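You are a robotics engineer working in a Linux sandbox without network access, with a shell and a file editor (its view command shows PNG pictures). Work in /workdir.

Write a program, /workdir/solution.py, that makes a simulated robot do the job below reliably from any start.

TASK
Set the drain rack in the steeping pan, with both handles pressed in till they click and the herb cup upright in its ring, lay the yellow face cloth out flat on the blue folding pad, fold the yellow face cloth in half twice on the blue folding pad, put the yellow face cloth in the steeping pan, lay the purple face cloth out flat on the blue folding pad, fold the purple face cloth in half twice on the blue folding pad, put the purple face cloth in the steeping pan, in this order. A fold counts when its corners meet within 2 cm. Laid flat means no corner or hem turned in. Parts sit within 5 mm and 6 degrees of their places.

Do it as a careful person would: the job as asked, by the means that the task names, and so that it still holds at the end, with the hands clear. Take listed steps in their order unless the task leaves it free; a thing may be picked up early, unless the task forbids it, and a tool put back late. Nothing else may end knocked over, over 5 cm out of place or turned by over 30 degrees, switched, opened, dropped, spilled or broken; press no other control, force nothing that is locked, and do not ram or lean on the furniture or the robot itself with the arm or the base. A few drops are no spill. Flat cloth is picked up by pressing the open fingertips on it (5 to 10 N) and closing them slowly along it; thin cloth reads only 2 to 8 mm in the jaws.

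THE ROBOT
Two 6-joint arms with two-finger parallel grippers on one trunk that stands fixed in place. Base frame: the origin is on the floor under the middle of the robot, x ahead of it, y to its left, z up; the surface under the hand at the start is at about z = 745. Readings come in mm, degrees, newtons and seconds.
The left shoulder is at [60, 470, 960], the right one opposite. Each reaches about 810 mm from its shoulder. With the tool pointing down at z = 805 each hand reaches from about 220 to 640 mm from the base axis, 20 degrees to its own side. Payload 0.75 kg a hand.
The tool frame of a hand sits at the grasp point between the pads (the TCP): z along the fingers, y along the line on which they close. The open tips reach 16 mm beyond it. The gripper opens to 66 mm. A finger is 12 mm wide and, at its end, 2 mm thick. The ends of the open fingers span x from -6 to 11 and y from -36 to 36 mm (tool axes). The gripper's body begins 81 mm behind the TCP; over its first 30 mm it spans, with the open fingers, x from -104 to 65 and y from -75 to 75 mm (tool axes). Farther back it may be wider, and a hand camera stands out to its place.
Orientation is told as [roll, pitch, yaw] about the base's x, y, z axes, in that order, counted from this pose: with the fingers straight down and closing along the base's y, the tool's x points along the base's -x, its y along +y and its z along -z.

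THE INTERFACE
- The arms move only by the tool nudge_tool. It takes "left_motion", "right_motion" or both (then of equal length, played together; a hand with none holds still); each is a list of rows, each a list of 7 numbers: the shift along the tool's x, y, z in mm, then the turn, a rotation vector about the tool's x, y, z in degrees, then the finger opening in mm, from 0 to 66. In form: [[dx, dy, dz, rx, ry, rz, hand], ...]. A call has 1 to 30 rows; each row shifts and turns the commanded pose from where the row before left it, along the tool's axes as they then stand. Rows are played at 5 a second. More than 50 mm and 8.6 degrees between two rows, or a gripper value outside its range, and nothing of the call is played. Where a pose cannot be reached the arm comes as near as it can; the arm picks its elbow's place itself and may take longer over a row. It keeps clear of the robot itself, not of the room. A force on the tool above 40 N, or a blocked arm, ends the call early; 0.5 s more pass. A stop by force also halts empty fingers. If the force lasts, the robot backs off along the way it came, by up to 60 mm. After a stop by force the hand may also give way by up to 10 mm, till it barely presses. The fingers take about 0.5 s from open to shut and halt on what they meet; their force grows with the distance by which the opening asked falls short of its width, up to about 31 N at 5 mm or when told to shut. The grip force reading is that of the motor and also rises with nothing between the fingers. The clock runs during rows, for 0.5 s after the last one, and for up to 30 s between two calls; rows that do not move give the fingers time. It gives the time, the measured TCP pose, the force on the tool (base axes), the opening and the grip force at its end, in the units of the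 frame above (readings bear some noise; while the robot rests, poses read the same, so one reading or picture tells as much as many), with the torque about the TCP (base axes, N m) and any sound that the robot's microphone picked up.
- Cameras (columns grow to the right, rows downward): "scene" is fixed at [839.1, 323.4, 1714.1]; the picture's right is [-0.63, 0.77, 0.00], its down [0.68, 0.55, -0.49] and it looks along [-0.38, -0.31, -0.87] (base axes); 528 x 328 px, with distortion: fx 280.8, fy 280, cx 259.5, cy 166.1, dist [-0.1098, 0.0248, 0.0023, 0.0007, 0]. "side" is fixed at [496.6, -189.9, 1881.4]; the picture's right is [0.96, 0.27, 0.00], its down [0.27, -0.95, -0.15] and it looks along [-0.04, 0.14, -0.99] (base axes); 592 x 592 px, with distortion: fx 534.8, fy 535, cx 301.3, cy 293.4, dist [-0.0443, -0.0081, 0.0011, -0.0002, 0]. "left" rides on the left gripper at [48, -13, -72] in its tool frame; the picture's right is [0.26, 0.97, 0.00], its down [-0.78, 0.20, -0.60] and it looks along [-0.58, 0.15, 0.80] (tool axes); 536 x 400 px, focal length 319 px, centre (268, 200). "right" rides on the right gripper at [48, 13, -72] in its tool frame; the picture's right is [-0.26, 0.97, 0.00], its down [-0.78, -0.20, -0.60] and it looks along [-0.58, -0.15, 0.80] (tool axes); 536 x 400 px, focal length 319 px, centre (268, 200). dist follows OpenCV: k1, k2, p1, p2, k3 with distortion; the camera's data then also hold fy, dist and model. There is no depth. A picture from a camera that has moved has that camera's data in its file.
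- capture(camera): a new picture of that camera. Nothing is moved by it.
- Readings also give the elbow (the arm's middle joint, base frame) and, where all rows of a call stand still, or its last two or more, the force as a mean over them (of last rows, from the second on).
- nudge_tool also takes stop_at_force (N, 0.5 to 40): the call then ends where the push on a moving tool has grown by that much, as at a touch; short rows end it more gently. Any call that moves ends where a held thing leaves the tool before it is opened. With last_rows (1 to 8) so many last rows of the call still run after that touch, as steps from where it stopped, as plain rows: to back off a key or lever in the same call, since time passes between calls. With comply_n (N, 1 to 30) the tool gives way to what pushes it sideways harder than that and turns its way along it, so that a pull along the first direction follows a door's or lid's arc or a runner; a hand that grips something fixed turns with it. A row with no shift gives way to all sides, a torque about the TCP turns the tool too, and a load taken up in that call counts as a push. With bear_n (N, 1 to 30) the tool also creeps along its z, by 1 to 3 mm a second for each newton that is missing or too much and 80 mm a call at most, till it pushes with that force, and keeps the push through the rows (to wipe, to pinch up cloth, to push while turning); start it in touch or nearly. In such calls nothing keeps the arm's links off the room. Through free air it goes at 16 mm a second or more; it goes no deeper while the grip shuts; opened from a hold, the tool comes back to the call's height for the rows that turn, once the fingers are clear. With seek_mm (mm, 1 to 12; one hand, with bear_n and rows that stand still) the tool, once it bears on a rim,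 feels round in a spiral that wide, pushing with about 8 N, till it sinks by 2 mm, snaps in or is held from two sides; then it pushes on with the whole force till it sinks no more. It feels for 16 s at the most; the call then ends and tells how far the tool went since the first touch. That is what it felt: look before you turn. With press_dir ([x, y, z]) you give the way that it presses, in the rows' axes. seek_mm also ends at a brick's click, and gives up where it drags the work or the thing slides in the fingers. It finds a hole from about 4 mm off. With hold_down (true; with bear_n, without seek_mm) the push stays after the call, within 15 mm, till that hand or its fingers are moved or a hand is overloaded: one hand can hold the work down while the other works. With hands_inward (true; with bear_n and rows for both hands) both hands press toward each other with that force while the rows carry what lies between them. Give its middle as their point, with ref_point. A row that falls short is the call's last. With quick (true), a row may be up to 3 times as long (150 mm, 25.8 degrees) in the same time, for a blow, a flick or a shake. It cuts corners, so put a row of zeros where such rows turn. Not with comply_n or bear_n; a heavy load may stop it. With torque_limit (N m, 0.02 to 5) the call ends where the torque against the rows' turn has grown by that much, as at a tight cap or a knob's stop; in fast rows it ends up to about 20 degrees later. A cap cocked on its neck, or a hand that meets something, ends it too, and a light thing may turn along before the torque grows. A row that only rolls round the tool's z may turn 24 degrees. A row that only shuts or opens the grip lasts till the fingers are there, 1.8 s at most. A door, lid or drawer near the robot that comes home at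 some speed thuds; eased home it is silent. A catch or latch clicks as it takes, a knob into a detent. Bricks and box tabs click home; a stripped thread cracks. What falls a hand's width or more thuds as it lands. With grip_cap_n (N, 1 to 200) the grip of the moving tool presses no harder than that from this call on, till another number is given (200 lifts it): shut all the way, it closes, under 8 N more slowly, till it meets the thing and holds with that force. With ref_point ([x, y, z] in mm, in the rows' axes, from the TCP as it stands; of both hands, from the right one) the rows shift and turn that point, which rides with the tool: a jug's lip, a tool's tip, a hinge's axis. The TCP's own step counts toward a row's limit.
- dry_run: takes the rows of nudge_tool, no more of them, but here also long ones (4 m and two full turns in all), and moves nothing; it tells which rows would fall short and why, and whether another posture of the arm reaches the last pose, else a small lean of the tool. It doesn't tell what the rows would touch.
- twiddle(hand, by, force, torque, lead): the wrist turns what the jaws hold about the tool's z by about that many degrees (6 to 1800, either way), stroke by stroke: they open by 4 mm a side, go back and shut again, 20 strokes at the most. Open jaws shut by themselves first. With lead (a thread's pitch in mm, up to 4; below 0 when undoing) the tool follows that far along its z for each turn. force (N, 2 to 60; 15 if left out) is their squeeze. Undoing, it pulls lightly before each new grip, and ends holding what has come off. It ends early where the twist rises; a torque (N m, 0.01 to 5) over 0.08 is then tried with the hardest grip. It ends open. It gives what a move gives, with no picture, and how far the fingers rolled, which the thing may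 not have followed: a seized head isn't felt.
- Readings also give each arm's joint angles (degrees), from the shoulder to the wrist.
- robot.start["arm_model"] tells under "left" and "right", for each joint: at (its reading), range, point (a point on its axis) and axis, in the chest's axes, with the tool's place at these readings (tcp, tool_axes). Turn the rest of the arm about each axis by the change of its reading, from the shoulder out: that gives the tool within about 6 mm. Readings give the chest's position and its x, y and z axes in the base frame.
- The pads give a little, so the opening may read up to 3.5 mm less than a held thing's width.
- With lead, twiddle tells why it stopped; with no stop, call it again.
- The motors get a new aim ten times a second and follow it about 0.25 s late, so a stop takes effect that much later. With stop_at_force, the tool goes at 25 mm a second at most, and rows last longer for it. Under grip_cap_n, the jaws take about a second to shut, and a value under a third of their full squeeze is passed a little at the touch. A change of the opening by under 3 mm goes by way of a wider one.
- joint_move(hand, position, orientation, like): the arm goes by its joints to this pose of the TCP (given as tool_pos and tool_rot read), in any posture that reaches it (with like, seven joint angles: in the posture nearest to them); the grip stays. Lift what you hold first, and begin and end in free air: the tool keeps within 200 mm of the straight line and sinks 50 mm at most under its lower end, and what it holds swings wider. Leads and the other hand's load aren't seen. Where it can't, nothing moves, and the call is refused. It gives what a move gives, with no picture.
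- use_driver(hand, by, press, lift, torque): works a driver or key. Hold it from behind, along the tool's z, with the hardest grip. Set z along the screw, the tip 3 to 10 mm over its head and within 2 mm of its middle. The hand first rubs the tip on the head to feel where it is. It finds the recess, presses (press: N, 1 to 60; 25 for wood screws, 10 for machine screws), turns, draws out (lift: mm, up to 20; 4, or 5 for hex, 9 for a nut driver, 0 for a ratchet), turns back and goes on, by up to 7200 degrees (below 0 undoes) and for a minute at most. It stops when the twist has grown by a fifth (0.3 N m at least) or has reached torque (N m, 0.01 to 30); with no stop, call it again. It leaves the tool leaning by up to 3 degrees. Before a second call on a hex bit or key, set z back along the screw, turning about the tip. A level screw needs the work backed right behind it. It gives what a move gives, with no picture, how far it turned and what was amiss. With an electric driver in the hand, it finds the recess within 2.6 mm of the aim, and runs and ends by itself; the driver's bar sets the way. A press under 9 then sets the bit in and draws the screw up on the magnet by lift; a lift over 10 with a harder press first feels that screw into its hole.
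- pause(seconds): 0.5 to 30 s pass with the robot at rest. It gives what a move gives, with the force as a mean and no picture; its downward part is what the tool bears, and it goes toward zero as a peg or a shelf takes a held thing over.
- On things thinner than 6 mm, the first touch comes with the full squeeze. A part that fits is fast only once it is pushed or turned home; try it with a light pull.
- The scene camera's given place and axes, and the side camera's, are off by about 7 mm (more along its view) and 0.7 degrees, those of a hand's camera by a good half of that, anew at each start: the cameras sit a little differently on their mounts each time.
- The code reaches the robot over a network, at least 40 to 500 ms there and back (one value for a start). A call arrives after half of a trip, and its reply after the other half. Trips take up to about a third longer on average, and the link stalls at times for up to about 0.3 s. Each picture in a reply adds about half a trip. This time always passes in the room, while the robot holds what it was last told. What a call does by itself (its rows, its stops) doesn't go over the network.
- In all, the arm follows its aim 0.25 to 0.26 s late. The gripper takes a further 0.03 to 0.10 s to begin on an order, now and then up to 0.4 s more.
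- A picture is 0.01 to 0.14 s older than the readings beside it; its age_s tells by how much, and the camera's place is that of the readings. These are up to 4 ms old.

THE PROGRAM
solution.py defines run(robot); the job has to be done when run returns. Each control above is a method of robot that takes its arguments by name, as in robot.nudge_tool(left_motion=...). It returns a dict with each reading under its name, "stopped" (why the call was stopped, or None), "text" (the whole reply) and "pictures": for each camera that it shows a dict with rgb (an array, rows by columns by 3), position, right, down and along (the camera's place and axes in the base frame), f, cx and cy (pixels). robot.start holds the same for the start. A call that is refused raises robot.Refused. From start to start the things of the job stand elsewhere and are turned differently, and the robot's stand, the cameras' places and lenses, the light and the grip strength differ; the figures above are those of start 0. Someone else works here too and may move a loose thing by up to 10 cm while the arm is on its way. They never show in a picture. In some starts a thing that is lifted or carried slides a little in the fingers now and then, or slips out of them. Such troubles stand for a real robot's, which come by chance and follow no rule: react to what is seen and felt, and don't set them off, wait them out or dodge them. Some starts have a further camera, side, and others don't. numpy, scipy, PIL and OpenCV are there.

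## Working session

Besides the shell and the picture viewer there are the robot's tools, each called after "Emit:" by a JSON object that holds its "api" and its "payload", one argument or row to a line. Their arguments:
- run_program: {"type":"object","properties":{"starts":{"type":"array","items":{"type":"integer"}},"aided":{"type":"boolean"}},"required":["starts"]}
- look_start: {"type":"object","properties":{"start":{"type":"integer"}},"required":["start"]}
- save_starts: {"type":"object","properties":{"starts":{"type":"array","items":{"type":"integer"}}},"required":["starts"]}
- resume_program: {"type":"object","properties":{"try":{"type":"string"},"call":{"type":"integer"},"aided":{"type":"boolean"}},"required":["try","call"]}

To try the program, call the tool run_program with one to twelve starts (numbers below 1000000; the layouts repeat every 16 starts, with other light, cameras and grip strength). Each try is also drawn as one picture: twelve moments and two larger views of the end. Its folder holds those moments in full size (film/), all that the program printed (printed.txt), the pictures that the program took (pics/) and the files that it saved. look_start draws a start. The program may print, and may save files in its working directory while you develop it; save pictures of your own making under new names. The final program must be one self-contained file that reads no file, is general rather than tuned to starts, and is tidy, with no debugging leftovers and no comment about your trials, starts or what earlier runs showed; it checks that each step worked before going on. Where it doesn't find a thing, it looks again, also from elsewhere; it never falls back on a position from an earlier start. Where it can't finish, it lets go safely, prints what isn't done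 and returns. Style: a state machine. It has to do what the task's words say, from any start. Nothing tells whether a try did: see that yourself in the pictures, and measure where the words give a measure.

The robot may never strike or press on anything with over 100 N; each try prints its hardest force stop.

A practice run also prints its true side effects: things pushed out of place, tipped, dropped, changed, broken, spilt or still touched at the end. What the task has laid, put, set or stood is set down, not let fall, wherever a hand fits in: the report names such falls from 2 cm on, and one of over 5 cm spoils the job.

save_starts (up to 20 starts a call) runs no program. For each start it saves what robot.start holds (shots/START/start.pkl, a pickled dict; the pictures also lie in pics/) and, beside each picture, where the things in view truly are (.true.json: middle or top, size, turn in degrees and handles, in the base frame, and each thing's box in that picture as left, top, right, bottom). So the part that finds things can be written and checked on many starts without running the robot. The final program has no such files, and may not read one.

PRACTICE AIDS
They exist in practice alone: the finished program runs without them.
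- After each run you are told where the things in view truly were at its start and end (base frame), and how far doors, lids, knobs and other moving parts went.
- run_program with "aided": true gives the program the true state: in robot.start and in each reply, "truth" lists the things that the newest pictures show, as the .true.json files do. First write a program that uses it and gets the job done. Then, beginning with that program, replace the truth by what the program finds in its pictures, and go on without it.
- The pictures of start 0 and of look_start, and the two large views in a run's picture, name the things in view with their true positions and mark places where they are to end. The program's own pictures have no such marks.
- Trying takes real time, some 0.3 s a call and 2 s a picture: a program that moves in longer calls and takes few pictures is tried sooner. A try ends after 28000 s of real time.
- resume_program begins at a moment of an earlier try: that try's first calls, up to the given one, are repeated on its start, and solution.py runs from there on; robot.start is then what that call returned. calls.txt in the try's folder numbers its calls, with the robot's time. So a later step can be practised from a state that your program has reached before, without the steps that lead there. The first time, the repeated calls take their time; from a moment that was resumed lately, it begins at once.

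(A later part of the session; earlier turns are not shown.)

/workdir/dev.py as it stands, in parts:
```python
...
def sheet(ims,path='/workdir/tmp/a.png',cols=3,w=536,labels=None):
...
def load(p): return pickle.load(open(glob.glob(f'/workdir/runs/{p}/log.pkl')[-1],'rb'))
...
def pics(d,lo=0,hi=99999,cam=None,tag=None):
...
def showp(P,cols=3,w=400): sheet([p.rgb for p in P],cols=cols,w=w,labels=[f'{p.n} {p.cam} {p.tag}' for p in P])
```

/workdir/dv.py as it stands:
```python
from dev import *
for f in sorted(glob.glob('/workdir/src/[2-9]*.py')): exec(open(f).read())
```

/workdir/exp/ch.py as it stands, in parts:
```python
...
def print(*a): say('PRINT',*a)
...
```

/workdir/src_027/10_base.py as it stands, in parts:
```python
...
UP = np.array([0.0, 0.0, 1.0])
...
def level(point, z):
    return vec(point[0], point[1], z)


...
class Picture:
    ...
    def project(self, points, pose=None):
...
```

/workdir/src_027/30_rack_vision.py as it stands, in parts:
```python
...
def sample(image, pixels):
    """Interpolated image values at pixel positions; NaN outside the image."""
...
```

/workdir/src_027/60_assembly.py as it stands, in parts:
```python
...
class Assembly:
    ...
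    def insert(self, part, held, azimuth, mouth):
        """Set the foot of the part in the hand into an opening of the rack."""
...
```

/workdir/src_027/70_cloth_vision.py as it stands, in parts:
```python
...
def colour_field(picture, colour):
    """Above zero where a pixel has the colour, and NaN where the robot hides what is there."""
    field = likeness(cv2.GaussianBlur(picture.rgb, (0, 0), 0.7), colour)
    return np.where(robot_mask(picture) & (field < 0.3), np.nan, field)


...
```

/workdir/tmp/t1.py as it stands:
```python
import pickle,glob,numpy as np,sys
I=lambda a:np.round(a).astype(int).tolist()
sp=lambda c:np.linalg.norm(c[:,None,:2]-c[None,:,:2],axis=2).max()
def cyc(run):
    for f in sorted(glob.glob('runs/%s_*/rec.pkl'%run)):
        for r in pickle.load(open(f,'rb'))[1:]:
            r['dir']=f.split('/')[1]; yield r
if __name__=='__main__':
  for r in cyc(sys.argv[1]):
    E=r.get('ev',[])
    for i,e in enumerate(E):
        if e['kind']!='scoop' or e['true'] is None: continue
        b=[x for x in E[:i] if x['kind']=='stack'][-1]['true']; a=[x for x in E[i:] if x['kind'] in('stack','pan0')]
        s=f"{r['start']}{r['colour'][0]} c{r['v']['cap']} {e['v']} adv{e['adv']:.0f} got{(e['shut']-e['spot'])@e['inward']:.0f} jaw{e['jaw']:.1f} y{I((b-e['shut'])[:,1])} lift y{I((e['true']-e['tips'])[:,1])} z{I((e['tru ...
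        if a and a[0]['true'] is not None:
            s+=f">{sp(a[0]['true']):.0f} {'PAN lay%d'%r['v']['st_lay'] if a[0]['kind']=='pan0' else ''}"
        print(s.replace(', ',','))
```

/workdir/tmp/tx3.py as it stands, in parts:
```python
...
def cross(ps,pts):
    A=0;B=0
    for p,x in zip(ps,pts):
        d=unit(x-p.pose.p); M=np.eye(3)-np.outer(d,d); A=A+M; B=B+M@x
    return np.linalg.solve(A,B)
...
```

```bash
cd /workdir && cat dev.py; cat > tmp/q1.py <<'E'
import sys; sys.path.insert(0,'tmp')
from t1 import *
r=[r for r in cyc('028') if r['start']==91][0]
for L in (r['looks'][0],r['looks'][1],r['looks'][-2],r['looks'][-1]): print(L['state'],L['t'])
E
timeout 100 ./py tmp/q1.py | cut -c1-900
```

```text
import pickle,cv2,numpy as np,glob,json,sys
exec(open('/workdir/src/10_base.py').read())
def sheet(ims,path='/workdir/tmp/a.png',cols=3,w=536,labels=None):
    out=[]
    h=max(int(round(i.shape[0]*w/i.shape[1])) for i in ims)
    h=min(h,w)
    for k,im in enumerate(ims):
        if im.ndim==2: im=cv2.cvtColor(im.astype(np.uint8),cv2.COLOR_GRAY2RGB)
        s=min(w/im.shape[1],h/im.shape[0])
        im=cv2.resize(im,None,fx=s,fy=s,interpolation=cv2.INTER_AREA if s<1 else cv2.INTER_CUBIC)
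        c=np.zeros((h,w,3),np.uint8); c[:min(h,im.shape[0]),:min(w,im.shape[1])]=im[:h,:w,::-1]
        cv2.putText(c,str(labels[k] if labels is not None else k),(4,16),0,0.5,(0,0,255),2 if w>400 else 1); out.append(c)
    while len(out)%cols: out.append(np.zeros_like(out[0]))
    cv2.imwrite(path,np.vstack([np.hstack(out[i:i+cols]) for i in range(0,len(out),cols)]))
def load(p): return pickle.load(open(glob.glob(f'/workdir/runs/{p}/log.pkl')[-1],'rb'))
def tool(r,h): return Pose(r[h+'_tool_pos'],Rotation.from_euler('xyz',r[h+'_tool_rot'],degrees=True).as_matrix()@FINGERS_DOWN)
np.set_printoptions(precision=2,suppress=True,linewidth=180)
import os
def rundir(s,k=-1): return sorted(glob.glob(f'/workdir/runs/*_start{s}'))[k] if isinstance(s,int) else glob.glob(f'/workdir/runs/{s}')[-1]
def pics(d,lo=0,hi=99999,cam=None,tag=None):
    out=[]
    for f in sorted(glob.glob(rundir(d)+'/P/*.pkl')):
        n=int(f[-8:-4])
        if not lo<=n<=hi: continue
        e=pickle.load(open(f,'rb'))
        if cam and e['cam'] not in cam or tag and tag not in e['tag']: continue
        p=Picture.__new__(Picture); p.rgb=cv2.imdecode(e['rgb'],1); p.pose=Pose(e['p'],e['R']); p.K=e['K']; p.dist=e['dist']; p.n=n; p.e=e; p.cam=e['cam']; p.tag=e['tag']
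        p.tool=None; p.balls=e.get('balls',np.zeros((0,4)))
        if p.cam in e['hands']: h=e['hands'][p.cam]; p.tool=Pose(h['p'],h['R']); p.opening=h['opening']
        out.append(p)
    return out
def showp(P,cols=3,w=400): sheet([p.rgb for p in P],cols=cols,w=w,labels=[f'{p.n} {p.cam} {p.tag}' for p in P])
LAY_OUT {'name': 'face cloth', 'centre': [417.0, 50.0, 752.0], 'corners': [[268.0, 176.0, 755.0], [286.0, -95.0, 752.0], [564.0, -77.0, 752.0], [543.0, 198.0, 752.0]], 'top_z': 759.0, 'own_corners': [[564.0, -77.0, 752.0], [286.0, -95.0, 752.0], [268.0, 176.0, 755.0], [543.0, 198.0, 752.0]], 'lies_open': 1.0}
EVEN_HEM {'name': 'face cloth', 'centre': [333.0, 37.0, 755.0], 'corners': [[245.0, 152.0, 753.0], [268.0, -110.0, 756.0], [411.0, -90.0, 757.0], [388.0, 181.0, 764.0]], 'top_z': 773.0, 'own_corners': [[268.0, -110.0, 756.0], [289.0, -96.0, 752.0], [268.0, 176.0, 753.0], [245.0, 152.0, 753.0]], 'lies_open': 0.53}
LAY_OUT {'name': 'face cloth', 'centre': [381.0, 7.0, 757.0], 'corners': [[300.0, -124.0, 769.0], [314.0, -140.0, 759.0], [530.0, 34.0, 752.0], [326.0, 195.0, 770.0]], 'top_z': 785.0, 'own_corners': [[530.0, 34.0, 752.0], [326.0, 195.0, 770.0], [458.0, -37.0, 752.0], [347.0, -98.0, 751.0]], 'lies_open': 0.56}
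LAY_OUT {'name': 'face cloth', 'centre': [411.0, 34.0, 752.0], 'corners': [[266.0, -97.0, 752.0], [538.0, -108.0, 762.0], [551.0, 166.0, 757.0], [276.0, 173.0, 753.0]], 'top_z': 762.0, 'own_corners': [[266.0, -97.0, 752.0], [276.0, 173.0, 753.0], [551.0, 166.0, 757.0], [538.0, -108.0, 762.0]], 'lies_open': 1.0}
```

```bash
cd /workdir && cat > tmp/q2.py <<'E'
from dv import *
import sys; sys.path.insert(0,'tmp')
from t1 import cyc
P=[]
for r in cyc('028'):
    for e in r.get('ev',[]):
        if e['kind']=='scoop' and e['true'] is not None:
            z=(e['true']-e['tips'])[0,2]
            p=pics(r['dir'],e['n'],e['n'])[0]; P.append((z,r['start'],e['n'],p))
P.sort(key=lambda x:x[0]); print([(int(z),s,n) for z,s,n,p in P])
showp([x[3] for x in P[:6]+P[-24::4]],4,380)
E
timeout 100 ./py tmp/q2.py
```

```text
[(-81, 92, 381), (-63, 92, 364), (-62, 85, 427), (-62, 87, 364), (-62, 89, 494), (-59, 86, 314), (-57, 90, 375), (-15, 87, 381), (-13, 88, 327), (-11, 84, 254), (-9, 93, 453), (-9, 84, 237), (-9, 89, 511), (-8, 89, 660), (-6, 86, 453), (-6, 85, 575), (-5, 91, 261), (-5, 90, 559), (-4, 94, 341), (-4, 87, 522), (-3, 93, 315), (-2, 95, 292), (-1, 94, 324), (0, 95, 489), (0, 88, 311), (0, 91, 486), (2, 92, 543), (3, 94, 601), (4, 90, 392), (5, 91, 281), (5, 85, 444), (5, 86, 298), (6, 93, 298), (6, 95, 308)]
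```

View /workdir/tmp/a.png

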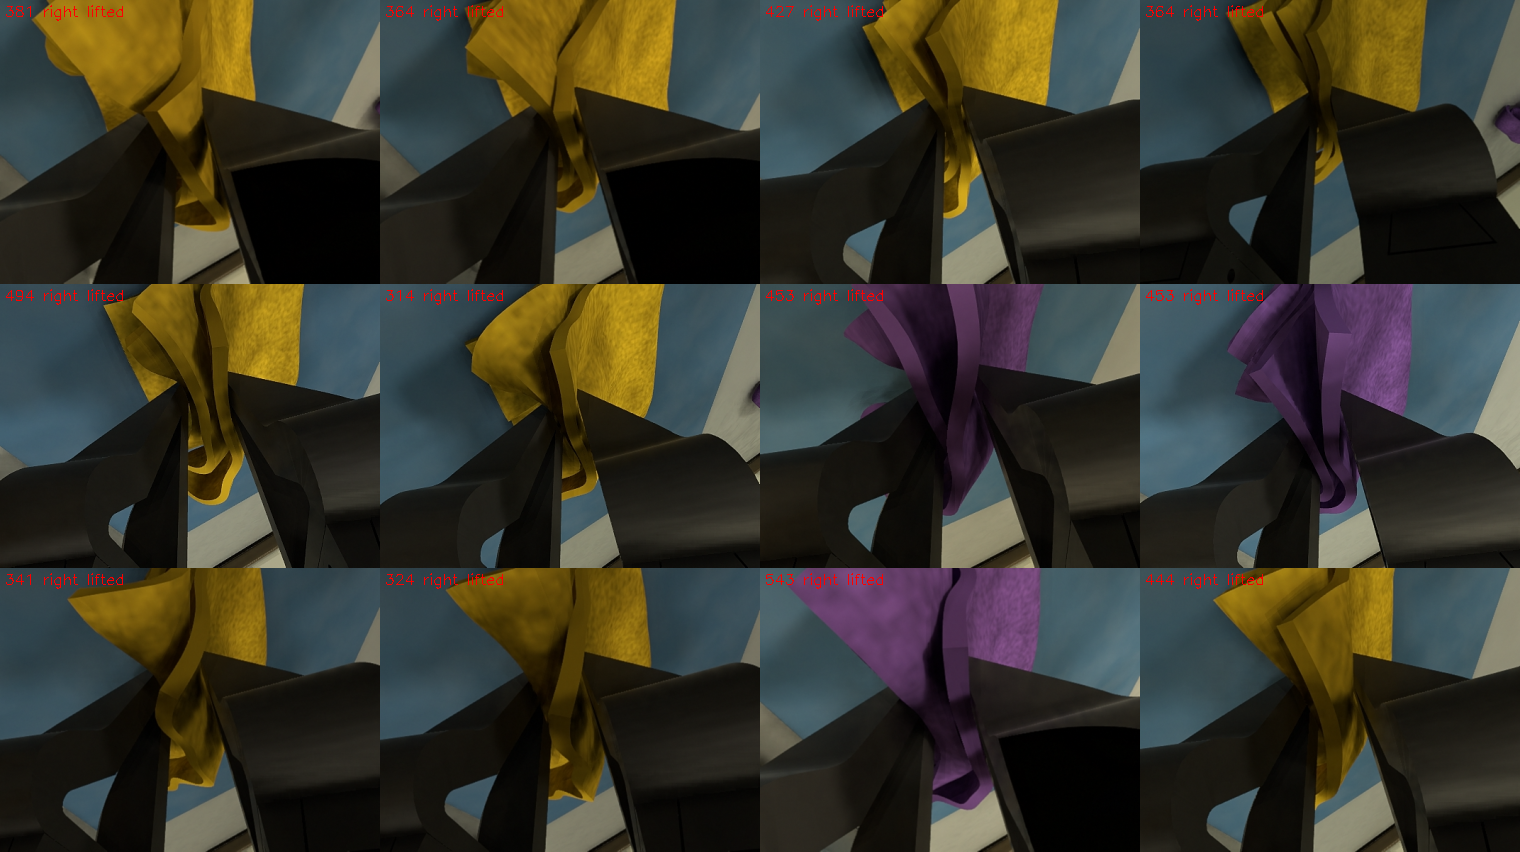

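```bash
cd /workdir && cat > tmp/q3.py <<'E'
from dv import *
import sys; sys.path.insert(0,'tmp')
from t1 import cyc
M=[];C=[];R=[]
g=np.arange(-80,81.,1)
for r in cyc('028'):
    for e in r.get('ev',[]):
        if e['kind']=='scoop' and e['true'] is not None:
            z=(e['true']-e['tips'])[0,2]
            p=pics(r['dir'],e['n'],e['n'])[0]; inw=e['inward']; al=np.cross(inw,UP)
            pts=level(e['shut'],751)+g[:,None,None]*al+g[None,:,None]*inw
            f=sample(colour_field(p,r['colour']),p.project(pts))
            (M if z<-40 else C).append(f); R.append((int(z),r['start'],f))
def im(L):
    a=np.array(L); s=np.nansum(a>0,0)/len(L); v=np.isfinite(a).mean(0)
    return (np.dstack([s,s,v])*255).astype(np.uint8)
sheet([im(M),im(C)],cols=2,w=480)
for z,s,f in sorted(R,key=lambda x:x[0]):
    print(z,s,[(int((w>0).sum()),int(np.isfinite(w).sum())) for w in (f[85:115,60:80],f[85:125,66:82],f[95:125,60:80])])
E
timeout 100 ./py tmp/q3.py
```

```text
-81 92 [(600, 600), (640, 640), (600, 600)]
-63 92 [(218, 522), (338, 495), (187, 372)]
-62 85 [(103, 446), (174, 391), (80, 253)]
-62 87 [(203, 521), (310, 487), (182, 360)]
-62 89 [(271, 549), (398, 522), (237, 405)]
-59 86 [(570, 600), (632, 632), (579, 590)]
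-57 90 [(481, 556), (542, 558), (362, 437)]
-15 87 [(174, 449), (226, 363), (67, 249)]
-13 88 [(437, 599), (494, 549), (365, 450)]
-11 84 [(122, 598), (154, 481), (15, 412)]
-9 84 [(0, 590), (0, 466), (0, 390)]
-9 89 [(224, 579), (384, 565), (202, 459)]
-9 93 [(293, 477), (397, 466), (177, 324)]
-8 89 [(31, 531), (62, 415), (2, 331)]
-6 85 [(0, 380), (0, 299), (0, 180)]
-6 86 [(583, 600), (624, 626), (507, 543)]
-5 90 [(68, 526), (102, 412), (7, 326)]
-5 91 [(78, 469), (146, 392), (32, 269)]
-4 87 [(92, 466), (166, 409), (51, 279)]
-4 94 [(287, 466), (374, 428), (158, 279)]
-3 93 [(105, 498), (158, 429), (116, 387)]
-2 95 [(137, 469), (180, 366), (43, 269)]
-1 94 [(264, 469), (402, 481), (209, 327)]
0 88 [(0, 332), (0, 262), (0, 132)]
0 91 [(288, 600), (380, 576), (262, 510)]
0 95 [(600, 600), (629, 629), (586, 586)]
2 92 [(585, 592), (640, 640), (548, 555)]
3 94 [(366, 600), (527, 640), (469, 596)]
4 90 [(363, 600), (458, 614), (238, 565)]
5 85 [(104, 492), (164, 402), (42, 292)]
5 86 [(0, 589), (0, 465), (0, 390)]
5 91 [(133, 441), (230, 411), (91, 258)]
6 93 [(41, 463), (73, 364), (4, 263)]
6 95 [(596, 596), (636, 636), (580, 580)]
```

View /workdir/tmp/a.png

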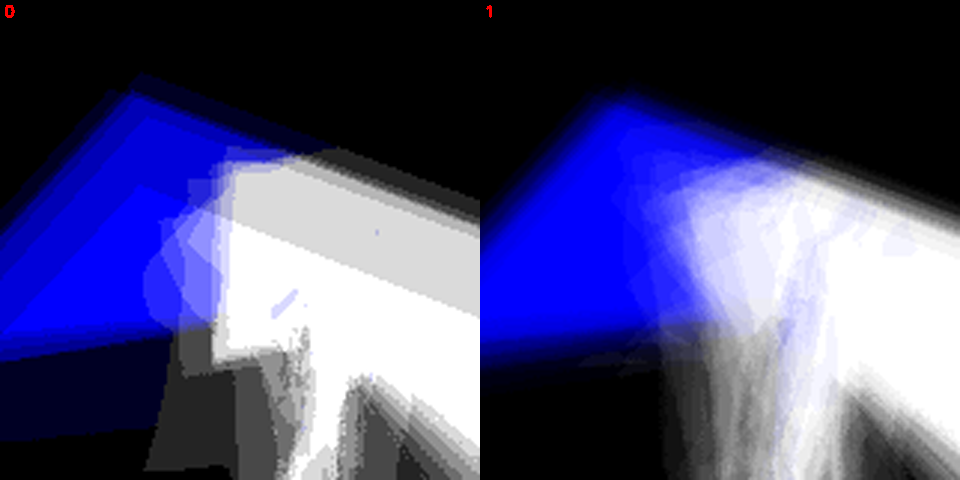

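```bash
cd /workdir && cat > tmp/q4.py <<'E'
import sys; sys.path.insert(0,'tmp')
from t1 import *
R=[]
for run in('026','027','028'):
  for r in cyc(run):
    if r.get('ix') is None or 'fold_once_El' not in r: continue
    L=[l for l in r['looks'] if l['state']=='EVEN_HEM' and l['true'] is not None]
    if not L or r['looks'][0]['true'] is None: continue
    c=L[0]['true'][r['ix']]-r['off']; f=r['looks'][0]['true'][r['ix']]-r['off']
    for s,u,l in(('l',2,3),('r',1,0)):
        P,E=r['fold_once_P'+s],r['fold_once_E'+s]
        R.append((run,s,round(P['jaw'],1),round(E['jaw'],1),P.get('skew',0),P.get('roll',0),int(r['pad'][0]),*I((c[u]-E['tips'])[:2]),*I((f[u]-P['shut'])[:2]),*I((c[l]-f[l])[:2]),*I((c[u]-c[l])[:2])))
R.sort(key=lambda x:x[2])
A=np.array([x[2:] for x in R],float)
for lo,hi in((0,2.4),(2.4,2.8),(2.8,3.1),(3.1,3.5),(3.5,4),(4,4.6),(4.6,9)):
    m=(A[:,0]>=lo)&(A[:,0]<hi); a=A[m]
    if len(a): fl=-a[:,5]-a[:,7]; print(lo,hi,len(a),'T-tips x %.0f+-%.0f'%(a[:,5].mean(),a[:,5].std()),'corner-shut x %.0f+-%.0f'%(a[:,7].mean(),a[:,7].std()),'extra %.0f+-%.0f'%(fl.mean(),fl.std()),'B moved',I(a[:,9:11].mean(0)),I(a[:,9:11].std(0)),'gap',I(np.median(a[:,11:13],0)),I(a[:,11:13].std(0)))
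for run in('026','027','028'):
  for sk in((0,10),(10,25),(25,50)):
   for ro in(5,12):
    a=np.array([x[2] for x in R if x[0]==run and sk[0]<=x[4]<sk[1] and x[5]==ro])
    if len(a): print(run,sk,ro,len(a),'doubled %.2f'%(a>3.15).mean())
E
timeout 100 ./py tmp/q4.py; diff src_027/75_cloth.py src/75_cloth.py | grep -n -A14 "gap, span\|skew" | head -50
```

```text
0 2.4 14 T-tips x -15+-7 corner-shut x 10+-3 extra 5+-10 B moved [-1, 0] [3, 1] gap [5, -10] [7, 3]
2.4 2.8 28 T-tips x -18+-12 corner-shut x 11+-3 extra 6+-11 B moved [0, 0] [3, 2] gap [2, -8] [13, 5]
2.8 3.1 13 T-tips x -13+-6 corner-shut x 12+-3 extra 1+-7 B moved [0, 0] [2, 1] gap [3, -8] [7, 6]
3.1 3.5 10 T-tips x -27+-15 corner-shut x 15+-2 extra 12+-14 B moved [1, 1] [5, 2] gap [-6, -8] [16, 3]
3.5 4 16 T-tips x -27+-7 corner-shut x 17+-3 extra 10+-6 B moved [3, 0] [4, 2] gap [-18, -12] [8, 3]
4 4.6 17 T-tips x -29+-10 corner-shut x 16+-3 extra 13+-9 B moved [1, 0] [6, 3] gap [-16, -13] [14, 6]
4.6 9 5 T-tips x -30+-8 corner-shut x 18+-2 extra 12+-10 B moved [0, 0] [3, 2] gap [-15, -11] [9, 4]
027 (0, 10) 12 5 doubled 0.60
027 (10, 25) 12 17 doubled 0.06
027 (25, 50) 12 24 doubled 0.12
028 (0, 10) 12 7 doubled 0.57
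028 (10, 25) 12 21 doubled 0.52
028 (25, 50) 12 30 doubled 0.70
50:<             gap = 6 + 0.1 * skew
51:<             plan = Pinch(hand, level(corner, PAD_Z) + (16 - 0.2 * skew) * along - gap * way, way, 44.0, roll, 5.5)
52----
53:>             gap, span = 6 + 0.1 * skew, 44 + 0.45 * skew
54:>             plan = Pinch(hand, level(corner, PAD_Z) + (16 - 0.2 * skew) * along - gap * way, way, span, roll * 44 / span, 5.5)
55-396a411,438
56->     def from_above(self, corners):
57->         """Pictures taken straight over corners, each given with the ways inward from it."""
58->         R = tilted(0, -13)
59->         self.body.travel({hand: [Pose(corner + 10 * axes.sum(0) + UP * 200 - R @ hand.mount.p, R)]
60->                           for hand, (corner, axes) in corners.items()}, speed=220, spin=38, opening=OPEN)
61->         return {hand: self.body.look(hand) for hand in corners}
62-> 
63->     def ends(self):
64->         """For each end of the first fold: the hand there, its upper and its lower corner, and the ways inward."""
65->         return (self.body.left, 2, 3, self.axes * [[1], [-1]]), (self.body.right, 1, 0, self.axes)
66-> 
67->     def learn_corners(self):
68->         """Note where the corners of the flat cloth lie, and the pattern beside them."""
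```

```bash
cd /workdir && cat src/20_kin.py src/50_grasp.py; ./py - <<'E'
import pickle
s=pickle.load(open('shots/0/start.pkl','rb')); print(s['arm_model']['right']['range'], s['arm_model']['right']['at'])
E
grep -n "def parked" -A6 src/*.py
```

```text
# ---------------------------------------------------------------- the arm's build

UPPER_ARM, FOREARM, HAND_LENGTH = 305.9, 300.0, 199.7


def arm_frames(shoulder, tool):
    """A point on each of the six joints and its axis, with the elbow up."""
    wrist = tool.p - HAND_LENGTH * tool.R[:, 2]
    span = min(norm(wrist - shoulder), UPPER_ARM + FOREARM - 0.1)
    out = unit(wrist - shoulder)
    side = unit(np.cross(UP, out))
    along = (UPPER_ARM ** 2 - FOREARM ** 2 + span ** 2) / (2 * span)
    elbow = shoulder + along * out + math.sqrt(max(UPPER_ARM ** 2 - along ** 2, 0)) * np.cross(out, side)
    forearm = unit(wrist - elbow)
    pitch = unit(np.cross(forearm, tool.R[:, 2]))
    return (np.array([shoulder, shoulder, elbow, wrist, wrist, wrist]),
            np.array([UP, side, side, forearm, pitch, tool.R[:, 2]]))


def swung(shoulder, tool, degrees):
    """The tool's pose after each joint has turned by so many degrees."""
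    points, axes = arm_frames(shoulder, tool)
    p, R = tool.p, tool.R
    for point, axis, angle in zip(points[::-1], axes[::-1], degrees[::-1]):
        step = turn(axis * angle)
        p, R = point + step @ (p - point), step @ R
    return Pose(p, R)


def joint_steps(shoulder, tool, goal):
    """The joints' turns, in degrees, that lead from a tool pose to one nearby."""
    points, axes = arm_frames(shoulder, tool)
    jacobian = np.vstack([np.cross(axes, tool.p - points).T / HAND_LENGTH, axes.T])
    gap = np.concatenate([np.degrees(goal.p - tool.p) / HAND_LENGTH, rotvec(goal.R @ tool.R.T)])
    return np.linalg.solve(jacobian.T @ jacobian + 1e-4 * np.eye(6), jacobian.T @ gap)


# An arm's errors: six joint zeros, the foot's shift and tilt, two link lengths, the camera's shift and turn.
ERROR_SPREAD = vec(1, 0.5, 0.6, 2.5, 2, 2, 4, 4, 2.5, 0.4, 0.4, 1, 1, 3, 3, 4, 0.25, 0.25, 0.25)


def true_tool(shoulder, reading, errors):
    """Where the tool truly is when the motors give this reading."""
    points, axes = arm_frames(shoulder, reading)
    tool = swung(shoulder, reading, errors[:6])
    tilt = turn([errors[9], errors[10], 0])
    longer = errors[11] * unit(points[2] - shoulder) + errors[12] * axes[3]
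    return Pose(shoulder + errors[6:9] + tilt @ (tool.p + longer - shoulder), tilt @ tool.R)


def true_mount(mount, errors):
    return mount @ Pose(errors[13:16], turn(errors[16:19]))


# ---------------------------------------------------------------- choosing a grasp

PADS = vec(2.5, 0.0, 6.5)
HAND_BODY = np.array([(x, y, -81) for x in (-104, -60, 0, 65) for y in (-75, -35, 0, 35, 75)]
                     + [(x, y, -62) for x in (35, 65) for y in (-35, 0, 35)], float)
FINGER_BODY = np.array([(x * widen, flare * part, z) for x in (-6, 11) for part in (0, 0.5, 1)
                        for z, flare, widen in ((17, 3, 1), (8, 10, 1.1), (0, 17, 1.2), (-15, 28, 1.5), (-40, 40, 2))])


def gripping(point, R):
    return Pose(point - R @ PADS, R)


def clearance(pose, opening, posts):
    """The least distance of the hand from the table and from posts given as (x, y, top, radius)."""
    fingers = FINGER_BODY + vec(0, opening / 2, 0)
    points = pose.apply(np.vstack([HAND_BODY, fingers, fingers * (1, -1, 1)]))
    posts = np.reshape(posts, (-1, 4))
    gaps = np.maximum(np.linalg.norm(points[:, None, :2] - posts[:, :2], axis=2) - posts[:, 3], points[:, 2:] - posts[:, 2])
    return min(gaps.min(initial=99), points[:, 2].min() - PAD_Z - PLATE_Z)


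def merit(hand, pose, opening, posts, rise=30.0):
    """How well a pose suits: clear of things, within reach also a little higher, and not twisted far."""
    margin = min(hand.margin(pose), hand.margin(pose.shifted(UP * rise)))
    twist = abs(wrap(bearing(np.cross(pose.R[:, 1], UP)) - bearing(pose.p - hand.shoulder)))
    room = clearance(pose, opening, posts)
    strain = max(hand.stretch(pose.shifted(UP * rise)) - 540, 0)
    return min(room, 14) + 3 * min(room - 4, 0) + 4 * min(margin, 0) - 0.04 * twist - 0.15 * strain


def best_azimuth(hand, point, lean, opening, posts):
    outward = bearing(point - hand.shoulder)
    return max((merit(hand, gripping(point, tilted(azimuth, lean)), opening, posts), azimuth)
               for azimuth in outward + np.arange(-120, 121, 10.0))


def plan_transfer(hand, source, target, opening, posts):
    """One lean and two azimuths for taking an upright thing at one place and setting it at another."""
    plans = []
    for lean in range(0, 51, 5):
        (first, take), (second, put) = (best_azimuth(hand, point, lean, opening, posts) for point in (source, target))
        plans.append((first + second - 0.3 * abs(lean - 15), lean, take, put))
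    return max(plans)[1:]
[[-175.0, 175.0], [-104.0, 70.0], [0.0, 0.0], [2.0, 178.0], [-175.0, 175.0], [-105.0, 126.0], [-175.0, 175.0]] [50.63, 10.03, 0.0, 82.05, -0.01, 88.62, 50.48]
src/40_calib.py:89:def parked(hand):
src/40_calib.py-90-    """A pose high at the hand's own side, clear of the pad and of the cameras' views."""
src/40_calib.py-91-    point = vec(300, hand.sign * 330, 1060)
src/40_calib.py-92-    return Pose(point, hand.aim(point, 15))
src/40_calib.py-93-
src/40_calib.py-94-
src/40_calib.py-95-def gather_sights(body, hand, rack):
```

```bash
cd /workdir && cat src/60_assembly.py
```

```text
# ---------------------------------------------------------------- the rack, its handles and the cup

PIN_LENGTH, RING_DEPTH = 18.0, 12.0
SEATED_TOP = UP * (HANDLE_LENGTH - PIN_LENGTH)
KNOB_MIDDLE = UP * -9.0
CARRY_Z = 852.0
PECKS = np.array([(0, 0), (0, 0), (0, 2), (0, -2), (2.5, 0), (-2.5, 0), (2.5, 2.5), (-2.5, -2.5), (2.5, -2.5), (-2.5, 2.5),
                  (5, 0), (-5, 0)]) @ np.eye(2, 3)
DIP = ((9, 4, -5, -10, 52), (9, 4, -5, -10, 31), (9, 4, 2, -10, 30), (9, 2, 1.5, -8, 18), (9, 0, 0, 3, 12),
       (3, 0, 0, 2, 6), (0, 0, 0, 0, -3))
LOOKOUTS = ((330, 0), (340, -0.5), (400, -0.4), (390, 0.5), (450, -0.5))
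SURVEY_POINTS = ((330, -500), (330, -330), (350, -170), (370, 0), (520, -200), (520, -500))


class Setback(Exception):
    """A step did not work; the state machine looks again and retries."""


class Part:
    """What the hand needs to know of an upright round part."""

    def __init__(self, name, field, profiles, length, width, depth, press):
        self.name, self.field, self.profiles = name, field, profiles
        self.length, self.width, self.depth, self.press = length, width, depth, press

    def fit(self, pictures, top, reach):
        """The place of its top when it stands upright near a place, and how clearly it shows."""
        pose, score = fit_round([(picture, WORLD) for picture in pictures], self.field, self.profiles[:1],
                                Pose(top, np.eye(3)), (*reach, 0, 0))
        return pose.p, score

    def in_hand(self, pictures, held):
        """Its pose in the hand: the one given, unless the pictures show that it has slid or swung."""
        views = [(picture, picture.tool) for picture in pictures]
        same = fit_round(views, self.field, self.profiles, held, (1.5, 1, 1.5, 1.5, 2))[1]
        other, score = fit_round(views, self.field, self.profiles, held, (8, 1.5, 10, 2, 45))
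        return other if score > 1.15 * same + 0.02 else held


HANDLE = Part("handle", blackness, (KNOB, *SHANK), HANDLE_LENGTH, 28.0, PIN_LENGTH, 18.0)
HERB_CUP = Part("herb cup", greenness, (CUP,), CUP_HEIGHT, 36.0, RING_DEPTH, 2.0)


class Assembly:
    """Sets the rack in the pan and fits its parts, all with the right hand."""

    def __init__(self, body, rack):
        self.body, self.hand = body, body.right
        self.rack, self.pan, self.cup, self.knobs = rack, None, None, []
        self.seated, self.in_pan, self.cup_in = [False, False], False, False
        self.ring_votes, self.decoys, self.taken_at = [], [], None

    def accept_rack(self, picture, seen):
        self.rack = turned_like(seen, self.rack)
        self.ring_votes.append([ring_relief(picture, pose) for pose in (self.rack, self.rack @ HALF_TURN)])

    def see_rack(self, picture, trust=5.0):
        seen = locate_rack(picture, self.rack.p[2], self.rack, trust)
        if seen is not None:
            self.accept_rack(picture, seen)
        return seen is not None

    def rack_stays(self, picture):
        """False if the holes that a near picture shows are not where the rack was seen."""
        seen = locate_rack(picture, self.rack.p[2], self.rack, 1000)
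        return seen is None or racks_apart(seen, self.rack).min() < 5

    def find_rack(self, pictures):
        """Take pictures till one shows the rack where it was seen before, for a part of it alone can mislead."""
        known = [self.rack]
        for picture in pictures:
            seen = locate_rack(picture, self.rack.p[2], known[-1])
            if seen is None:
                continue
            if any(racks_apart(seen, pose).max() < 7 for pose in known):
                self.accept_rack(picture, seen)
                return picture
            known.append(seen)
        raise Setback("the rack was not found again")

    def ring(self):
        here, there = np.nanmedian(np.vstack([self.ring_votes, np.zeros(2)]), 0)
        return (self.rack if here > there else self.rack @ HALF_TURN).apply(RING)

    def seat_of(self, index):
        return self.rack.apply(SOCKETS[index] + SEATED_TOP)

    def cup_seat(self):
        return self.ring() + UP * (CUP_HEIGHT - RING_DEPTH)

    def sits_in_pan(self):
        return norm((self.rack.p - self.pan.p)[:2]) < 12 and self.rack.p[2] < PAD_Z + 4 and self.rack.R[2, 2] > 0.9994

    def posts(self, *but):
        """Everything that stands up from the bench, except at the places given."""
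        posts = [(*top, 14) for top in self.knobs + [self.seat_of(i) for i in (0, 1) if self.seated[i]]]
        posts += [(*self.rack.apply(socket), 11) for socket in SOCKETS]
        posts += [(*self.cup, 18)] if self.cup is not None else []
        posts = [post for post in posts if all(norm(post[:2] - place[:2]) > 15 for place in but)]
        return posts + [(*point, 5) for point in self.pan.apply(rectangle(RIM_INNER + 4, RIM_Z - PAD_Z, 8)[0])]

    def view(self, point, distance=340.0, lean=-10.0, twist=0.0):
        hand = self.hand
        if hand.pose.p[2] < 900:
            self.body.go(hand, hand.pose.shifted(UP * (910 - hand.pose.p[2])), ease=False)
        self.body.go(hand, hand.viewpoint(point, distance, lean, 0, twist), speed=200, spin=36)
        return self.body.look(hand)

    def views_of_rack(self, nearest=300.0):
        return (self.view(self.rack.p, nearest + more, -10, twist) for more, twist in ((0, 0), (80, 25), (80, -25), (140, 0)))

    def survey(self, shift=vec(0, 0)):
        """Look over the bench for the rack, the pan, the cup and the loose handles."""
        pictures = [self.view(vec(*(shift + point), 790)) for point in SURVEY_POINTS]
        self.find_rack(itertools.chain(sorted(pictures, key=lambda picture: norm(picture.tool.p - self.rack.p)), self.views_of_rack()))
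        pan, clearness = spot_pan(pictures)
        if clearness < 0.25:
            raise Setback("the pan was not seen")
        self.pan = fit_pan(pictures, pan)[0]
        (cup, score), = spot_uprights(pictures, greenness, 18, 797, 1)
        self.cup = vec(*cup[:2], TABLE_Z + CUP_HEIGHT) if score > 0.35 else None
        self.knobs = [level(place, TABLE_Z + HANDLE_LENGTH + 2) for place, score in spot_uprights(pictures, blackness, 14, 805, 8)
                      if score > 0.5 and (np.abs(self.rack.inverse().apply(place)[:2]) > RACK_HALF).any()
                      and all(norm((place - decoy)[:2]) > 10 for decoy in self.decoys[-3:])]
        self.knobs = sorted(self.knobs, key=lambda top: top[0] < 272)[:self.seated.count(False)]

    def take(self, part, top, target):
        """Pick a part up for a place; gives its top's pose in the hand, and the azimuth for that place."""
        body, hand, opening = self.body, self.hand, part.width + 22
        posts = self.posts(top, target)
        pictures = [self.view(top, 210, -18)]
        rough, (top, score) = top, part.fit(pictures, top, (12, 12, 0))
        if score < 0.25:
            self.decoys.append(rough)
            raise Setback(f"the {part.name} is no longer where it was seen")
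        lean, take, put = plan_transfer(hand, top + KNOB_MIDDLE, target + KNOB_MIDDLE, opening, posts)
        R = tilted(take, lean)
        body.go(hand, gripping(top + UP * 60, R), gripping(top + UP * 28, R), opening=opening, speed=130)
        for stage in range(2):
            pictures.append(body.look(hand))
            top = part.fit(pictures, top, (3, 3, 3.5 - stage))[0]
            if part.fit(pictures[-1:], top, (1, 1, 0))[1] < 0.2:
                self.decoys.append(rough)
                raise Setback(f"the {part.name} was moved")
            if stage == 0:
                body.go(hand, gripping(top + KNOB_MIDDLE, R), speed=60)
                body.settle({hand: gripping(top + KNOB_MIDDLE, R)})
        body.grip([hand], 0, 1.0)
        if abs(hand.opening - part.width + 1.5) > 4:
            raise Setback(f"the {part.name} was missed")
        self.taken_at = hand.pose
        held = hand.pose.inverse() @ Pose(top, turn(UP * take))
        held.p[1] = 0
        return held, put

    def carry(self, part, *poses, **options):
        """Move with a part in the hand; a stop by force is tried once more, since a stretched arm reads its own friction."""
        stopped = self.body.go(self.hand, *poses, **options)
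        if stopped and self.hand.opening > part.width - 7 and "left the tool" not in stopped:
            ahead = int(np.argmin([norm(pose.p - self.hand.pose.p) for pose in poses]))
            stopped = self.body.go(self.hand, *poses[ahead:], **dict(options, speed=50, spin=14))
        if stopped or self.hand.opening < part.width - 7:
            raise Setback(f"the {part.name} slipped or met something")

    def let_go(self):
        """After a setback: put back what the hand still holds, open, and rise."""
        body, hand = self.body, self.hand
        if self.taken_at is not None:
            body.grip([hand], 0, 0.4)
            if hand.opening > 15:
                high = max(hand.pose.p[2], self.taken_at.p[2] + 85)
                body.go(hand, *[Pose(vec(*pose.p[:2], high), pose.R) for pose in (hand.pose, self.taken_at)], speed=100)
                body.go(hand, self.taken_at, speed=50, free=False)
        self.release(max(hand.opening, 28))

    def release(self, width):
        self.taken_at = None
        self.body.grip([self.hand], width + 20, 0.6)
        self.body.go(self.hand, self.hand.pose.shifted(UP * 60), speed=100)

    def insert(self, part, held, azimuth, mouth):
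        """Set the foot of the part in the hand into an opening of the rack."""
        body, hand = self.body, self.hand

        def over(height, aside=np.zeros(3)):
            upright = Pose(mouth() + UP * (part.length + height), turn(UP * azimuth))
            return upright.shifted(upright.R @ aside) @ held.inverse()

        def sunk():
            return over(0).p[2] - hand.pose.p[2]

        def lookouts():
            """Pictures of the rack; a wide part hides the middle of the view, so they are taken past its side."""
            for distance, beside in LOOKOUTS[part is HERB_CUP:]:
                sight = unit(unit(TIP_MIDDLE - hand.mount.p) + hand.mount.R @ vec(beside, -0.4 * abs(beside), 0))
                point = self.rack.p - over(0).R @ (hand.mount.p + distance * sight)
                point[2] = max(point[2], over(CARRY_Z - mouth()[2]).p[2])
                self.carry(part, Pose(level(hand.pose.p, point[2]), hand.pose.R), Pose(point, over(0).R), speed=130)
                yield body.look(hand)

        def approach():
            picture = self.find_rack(lookouts())
            self.carry(part, over(CARRY_Z - mouth()[2]), over(25), speed=110)
            return [picture, body.look(hand)]

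        pictures = approach()
        if not self.rack_stays(pictures[-1]):
            pictures = approach()
        for count, aside in enumerate(PECKS, 1):
            held = part.in_hand(pictures, held)
            body.heard = ""
            self.carry(part, over(8, aside), speed=60, spin=14)
            body.settle({hand: over(8, aside)})
            body.go(hand, over(-10, aside), speed=18, free=False, ease=False)
            if 1.8 < sunk() < 6:
                body.go(hand, *[over(-11, aside + vec(0, side, 0)) for side in (2, -2, 0)], speed=8, free=False, ease=False)
            if sunk() >= 6 and self.press_home(part, over(-part.depth, aside)):
                body.go(hand, hand.pose, free=False)
                return self.release(part.width)
            self.carry(part, hand.pose.shifted(UP * 20), over(40), speed=60)
            if count % 4 == 2:
                pictures = approach()
            else:
                pictures = [body.look(hand)]
                self.carry(part, over(18), speed=60)
                pictures.append(body.look(hand))
        raise Setback(f"the {part.name} did not go home in its hole")

    def press_home(self, part, home):
        """Push harder and harder till it clicks; the cup has no catch, and only has to reach the plate."""
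        for lead in np.arange(min(part.press, 6), part.press + 1, 4):
            self.body.go(self.hand, home.shifted(-UP * lead), speed=25, free=False, ease=False)
            if "snap" in self.body.heard:
                return True
        return part is HERB_CUP and self.hand.pose.p[2] < home.p[2] + 5

    def fit_handle(self):
        if not self.knobs:
            raise Setback("no loose handle was seen")
        index = min((i for i in (0, 1) if not self.seated[i]), key=lambda i: norm(self.seat_of(i) - self.hand.shoulder))
        self.knobs.sort(key=lambda top: norm(top - self.rack.p))
        self.seat_handle(index, *self.take(HANDLE, self.knobs.pop(0), self.seat_of(index)))

    def seat_handle(self, index, held, azimuth):
        self.insert(HANDLE, held, azimuth, lambda: self.rack.apply(SOCKETS[index]))
        self.seated[index] = True

    def fit_cup(self):
        if self.cup is None:
            raise Setback("the herb cup was not seen")
        self.insert(HERB_CUP, *self.take(HERB_CUP, self.cup, self.cup_seat()), self.ring)
        self.cup, self.cup_in = self.cup_seat(), self.cup_stands()
        if not self.cup_in:
            raise Setback("the herb cup does not stand in its ring")

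    def cup_stands(self):
        pictures = [self.view(self.cup_seat(), 300, 0, twist) for twist in (20, -20)]
        (top, score), = spot_uprights(pictures, greenness, 18, self.cup_seat()[2] - 6, 1)
        return score > 0.35 and norm((top - self.cup_seat())[:2]) < 9

    def plan_carry(self, index):
        """A grasp on a seated handle that closes along the rack, in the rack's frame, and the rack's pose in the pan."""
        hand, knob = self.hand, SOCKETS[index] + SEATED_TOP + KNOB_MIDDLE
        posts = self.posts(self.seat_of(index))
        plans = []
        for home in (self.pan, self.pan @ HALF_TURN):
            for azimuth in (0, 180):
                for skew in (-10, 0, 10):
                    for lean in range(-10, 56, 5):
                        grasp = gripping(knob, tilted(azimuth + skew, lean))
                        score = merit(hand, self.rack @ grasp, 48, posts, 10) + merit(hand, home @ grasp, 48, posts, 90)
                        plans.append((score - 0.25 * abs(lean - 20) - 0.5 * abs(skew), len(plans), grasp, home))
        return max(plans)[2:]

    def set_rack(self):
        """Carry the rack by one handle, and dip it into the pan far corner first."""
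        body, hand, index = self.body, self.hand, self.seated.index(True)
        views = [self.view(self.pan.apply(vec(0, along, 40)), 330, -20, twist) for along, twist in ((-50, 20), (50, -20))]
        self.pan, clearness = fit_pan(views, self.pan)
        if clearness < 0.2:
            raise Setback("the pan is no longer where it was seen")
        self.find_rack(itertools.chain([self.view((self.rack.p + self.seat_of(index)) / 2, 300, 0)], self.views_of_rack(340)))
        grasp, home = self.plan_carry(index)
        body.go(hand, (self.rack @ grasp).shifted(UP * 100), (self.rack @ grasp).shifted(UP * 30), opening=48)
        knob, score = HANDLE.fit([body.look(hand)], self.seat_of(index), (5, 5, 0))
        if score < 0.3:
            raise Setback("the rack was moved")
        self.rack = self.rack.shifted(knob - self.seat_of(index))
        body.go(hand, self.rack @ grasp, speed=60)
        body.settle({hand: self.rack @ grasp})
        body.grip([hand], 0, 1.0)
        self.taken_at, grasp = hand.pose, self.rack.inverse() @ hand.pose
        body.heard = ""
        self.carry(HANDLE, hand.pose.shifted(UP * 25), speed=30, ease=False)
        if "pop" not in body.heard:
            raised = Pose(level(self.rack.p, PAD_Z + 85), turn(UP * bearing(self.rack.R[:, 0])))
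            self.carry(HANDLE, raised @ grasp, home.shifted(UP * 85) @ grasp, speed=90, spin=22)
        if "pop" in body.heard:
            self.seated[index], azimuth = False, bearing(np.cross(self.taken_at.R[:, 1], UP))
            self.seat_handle(index, self.taken_at.inverse() @ Pose(self.seat_of(index), turn(UP * azimuth)), azimuth)
            raise Setback("the handle came out of the rack and was pressed in again")
        self.rack = hand.pose @ grasp.inverse()
        knob = self.seat_of(index)
        if self.see_rack(body.look(hand), trust=100) and norm(self.seat_of(index) - knob) < 9:
            self.rack = self.rack.shifted((knob - self.seat_of(index)) * (0.5, 0.5, 1))
            grasp = self.rack.inverse() @ hand.pose
        far, way = 1 - 2 * index, []
        corner = vec(RACK_HALF[0], far * RACK_HALF[1], 6)
        for pitch, roll, aside, ahead, height in DIP:
            R = turn([-far * pitch, 0, 0]) @ turn([0, roll, 0])
            way.append(home @ Pose(corner + vec(aside, far * ahead, height) - R @ corner, R) @ grasp)
        self.carry(HANDLE, way[0], speed=70, spin=14)
        self.carry(HANDLE, *way[1:], speed=30, spin=7, free=False, ease=False)
        self.rack = hand.pose @ grasp.inverse()
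        self.release(HANDLE.width)
        self.find_rack(self.views_of_rack())
        if not self.sits_in_pan():
            raise Setback("the rack does not sit in the pan")
        self.pan, self.in_pan = self.rack, True
```

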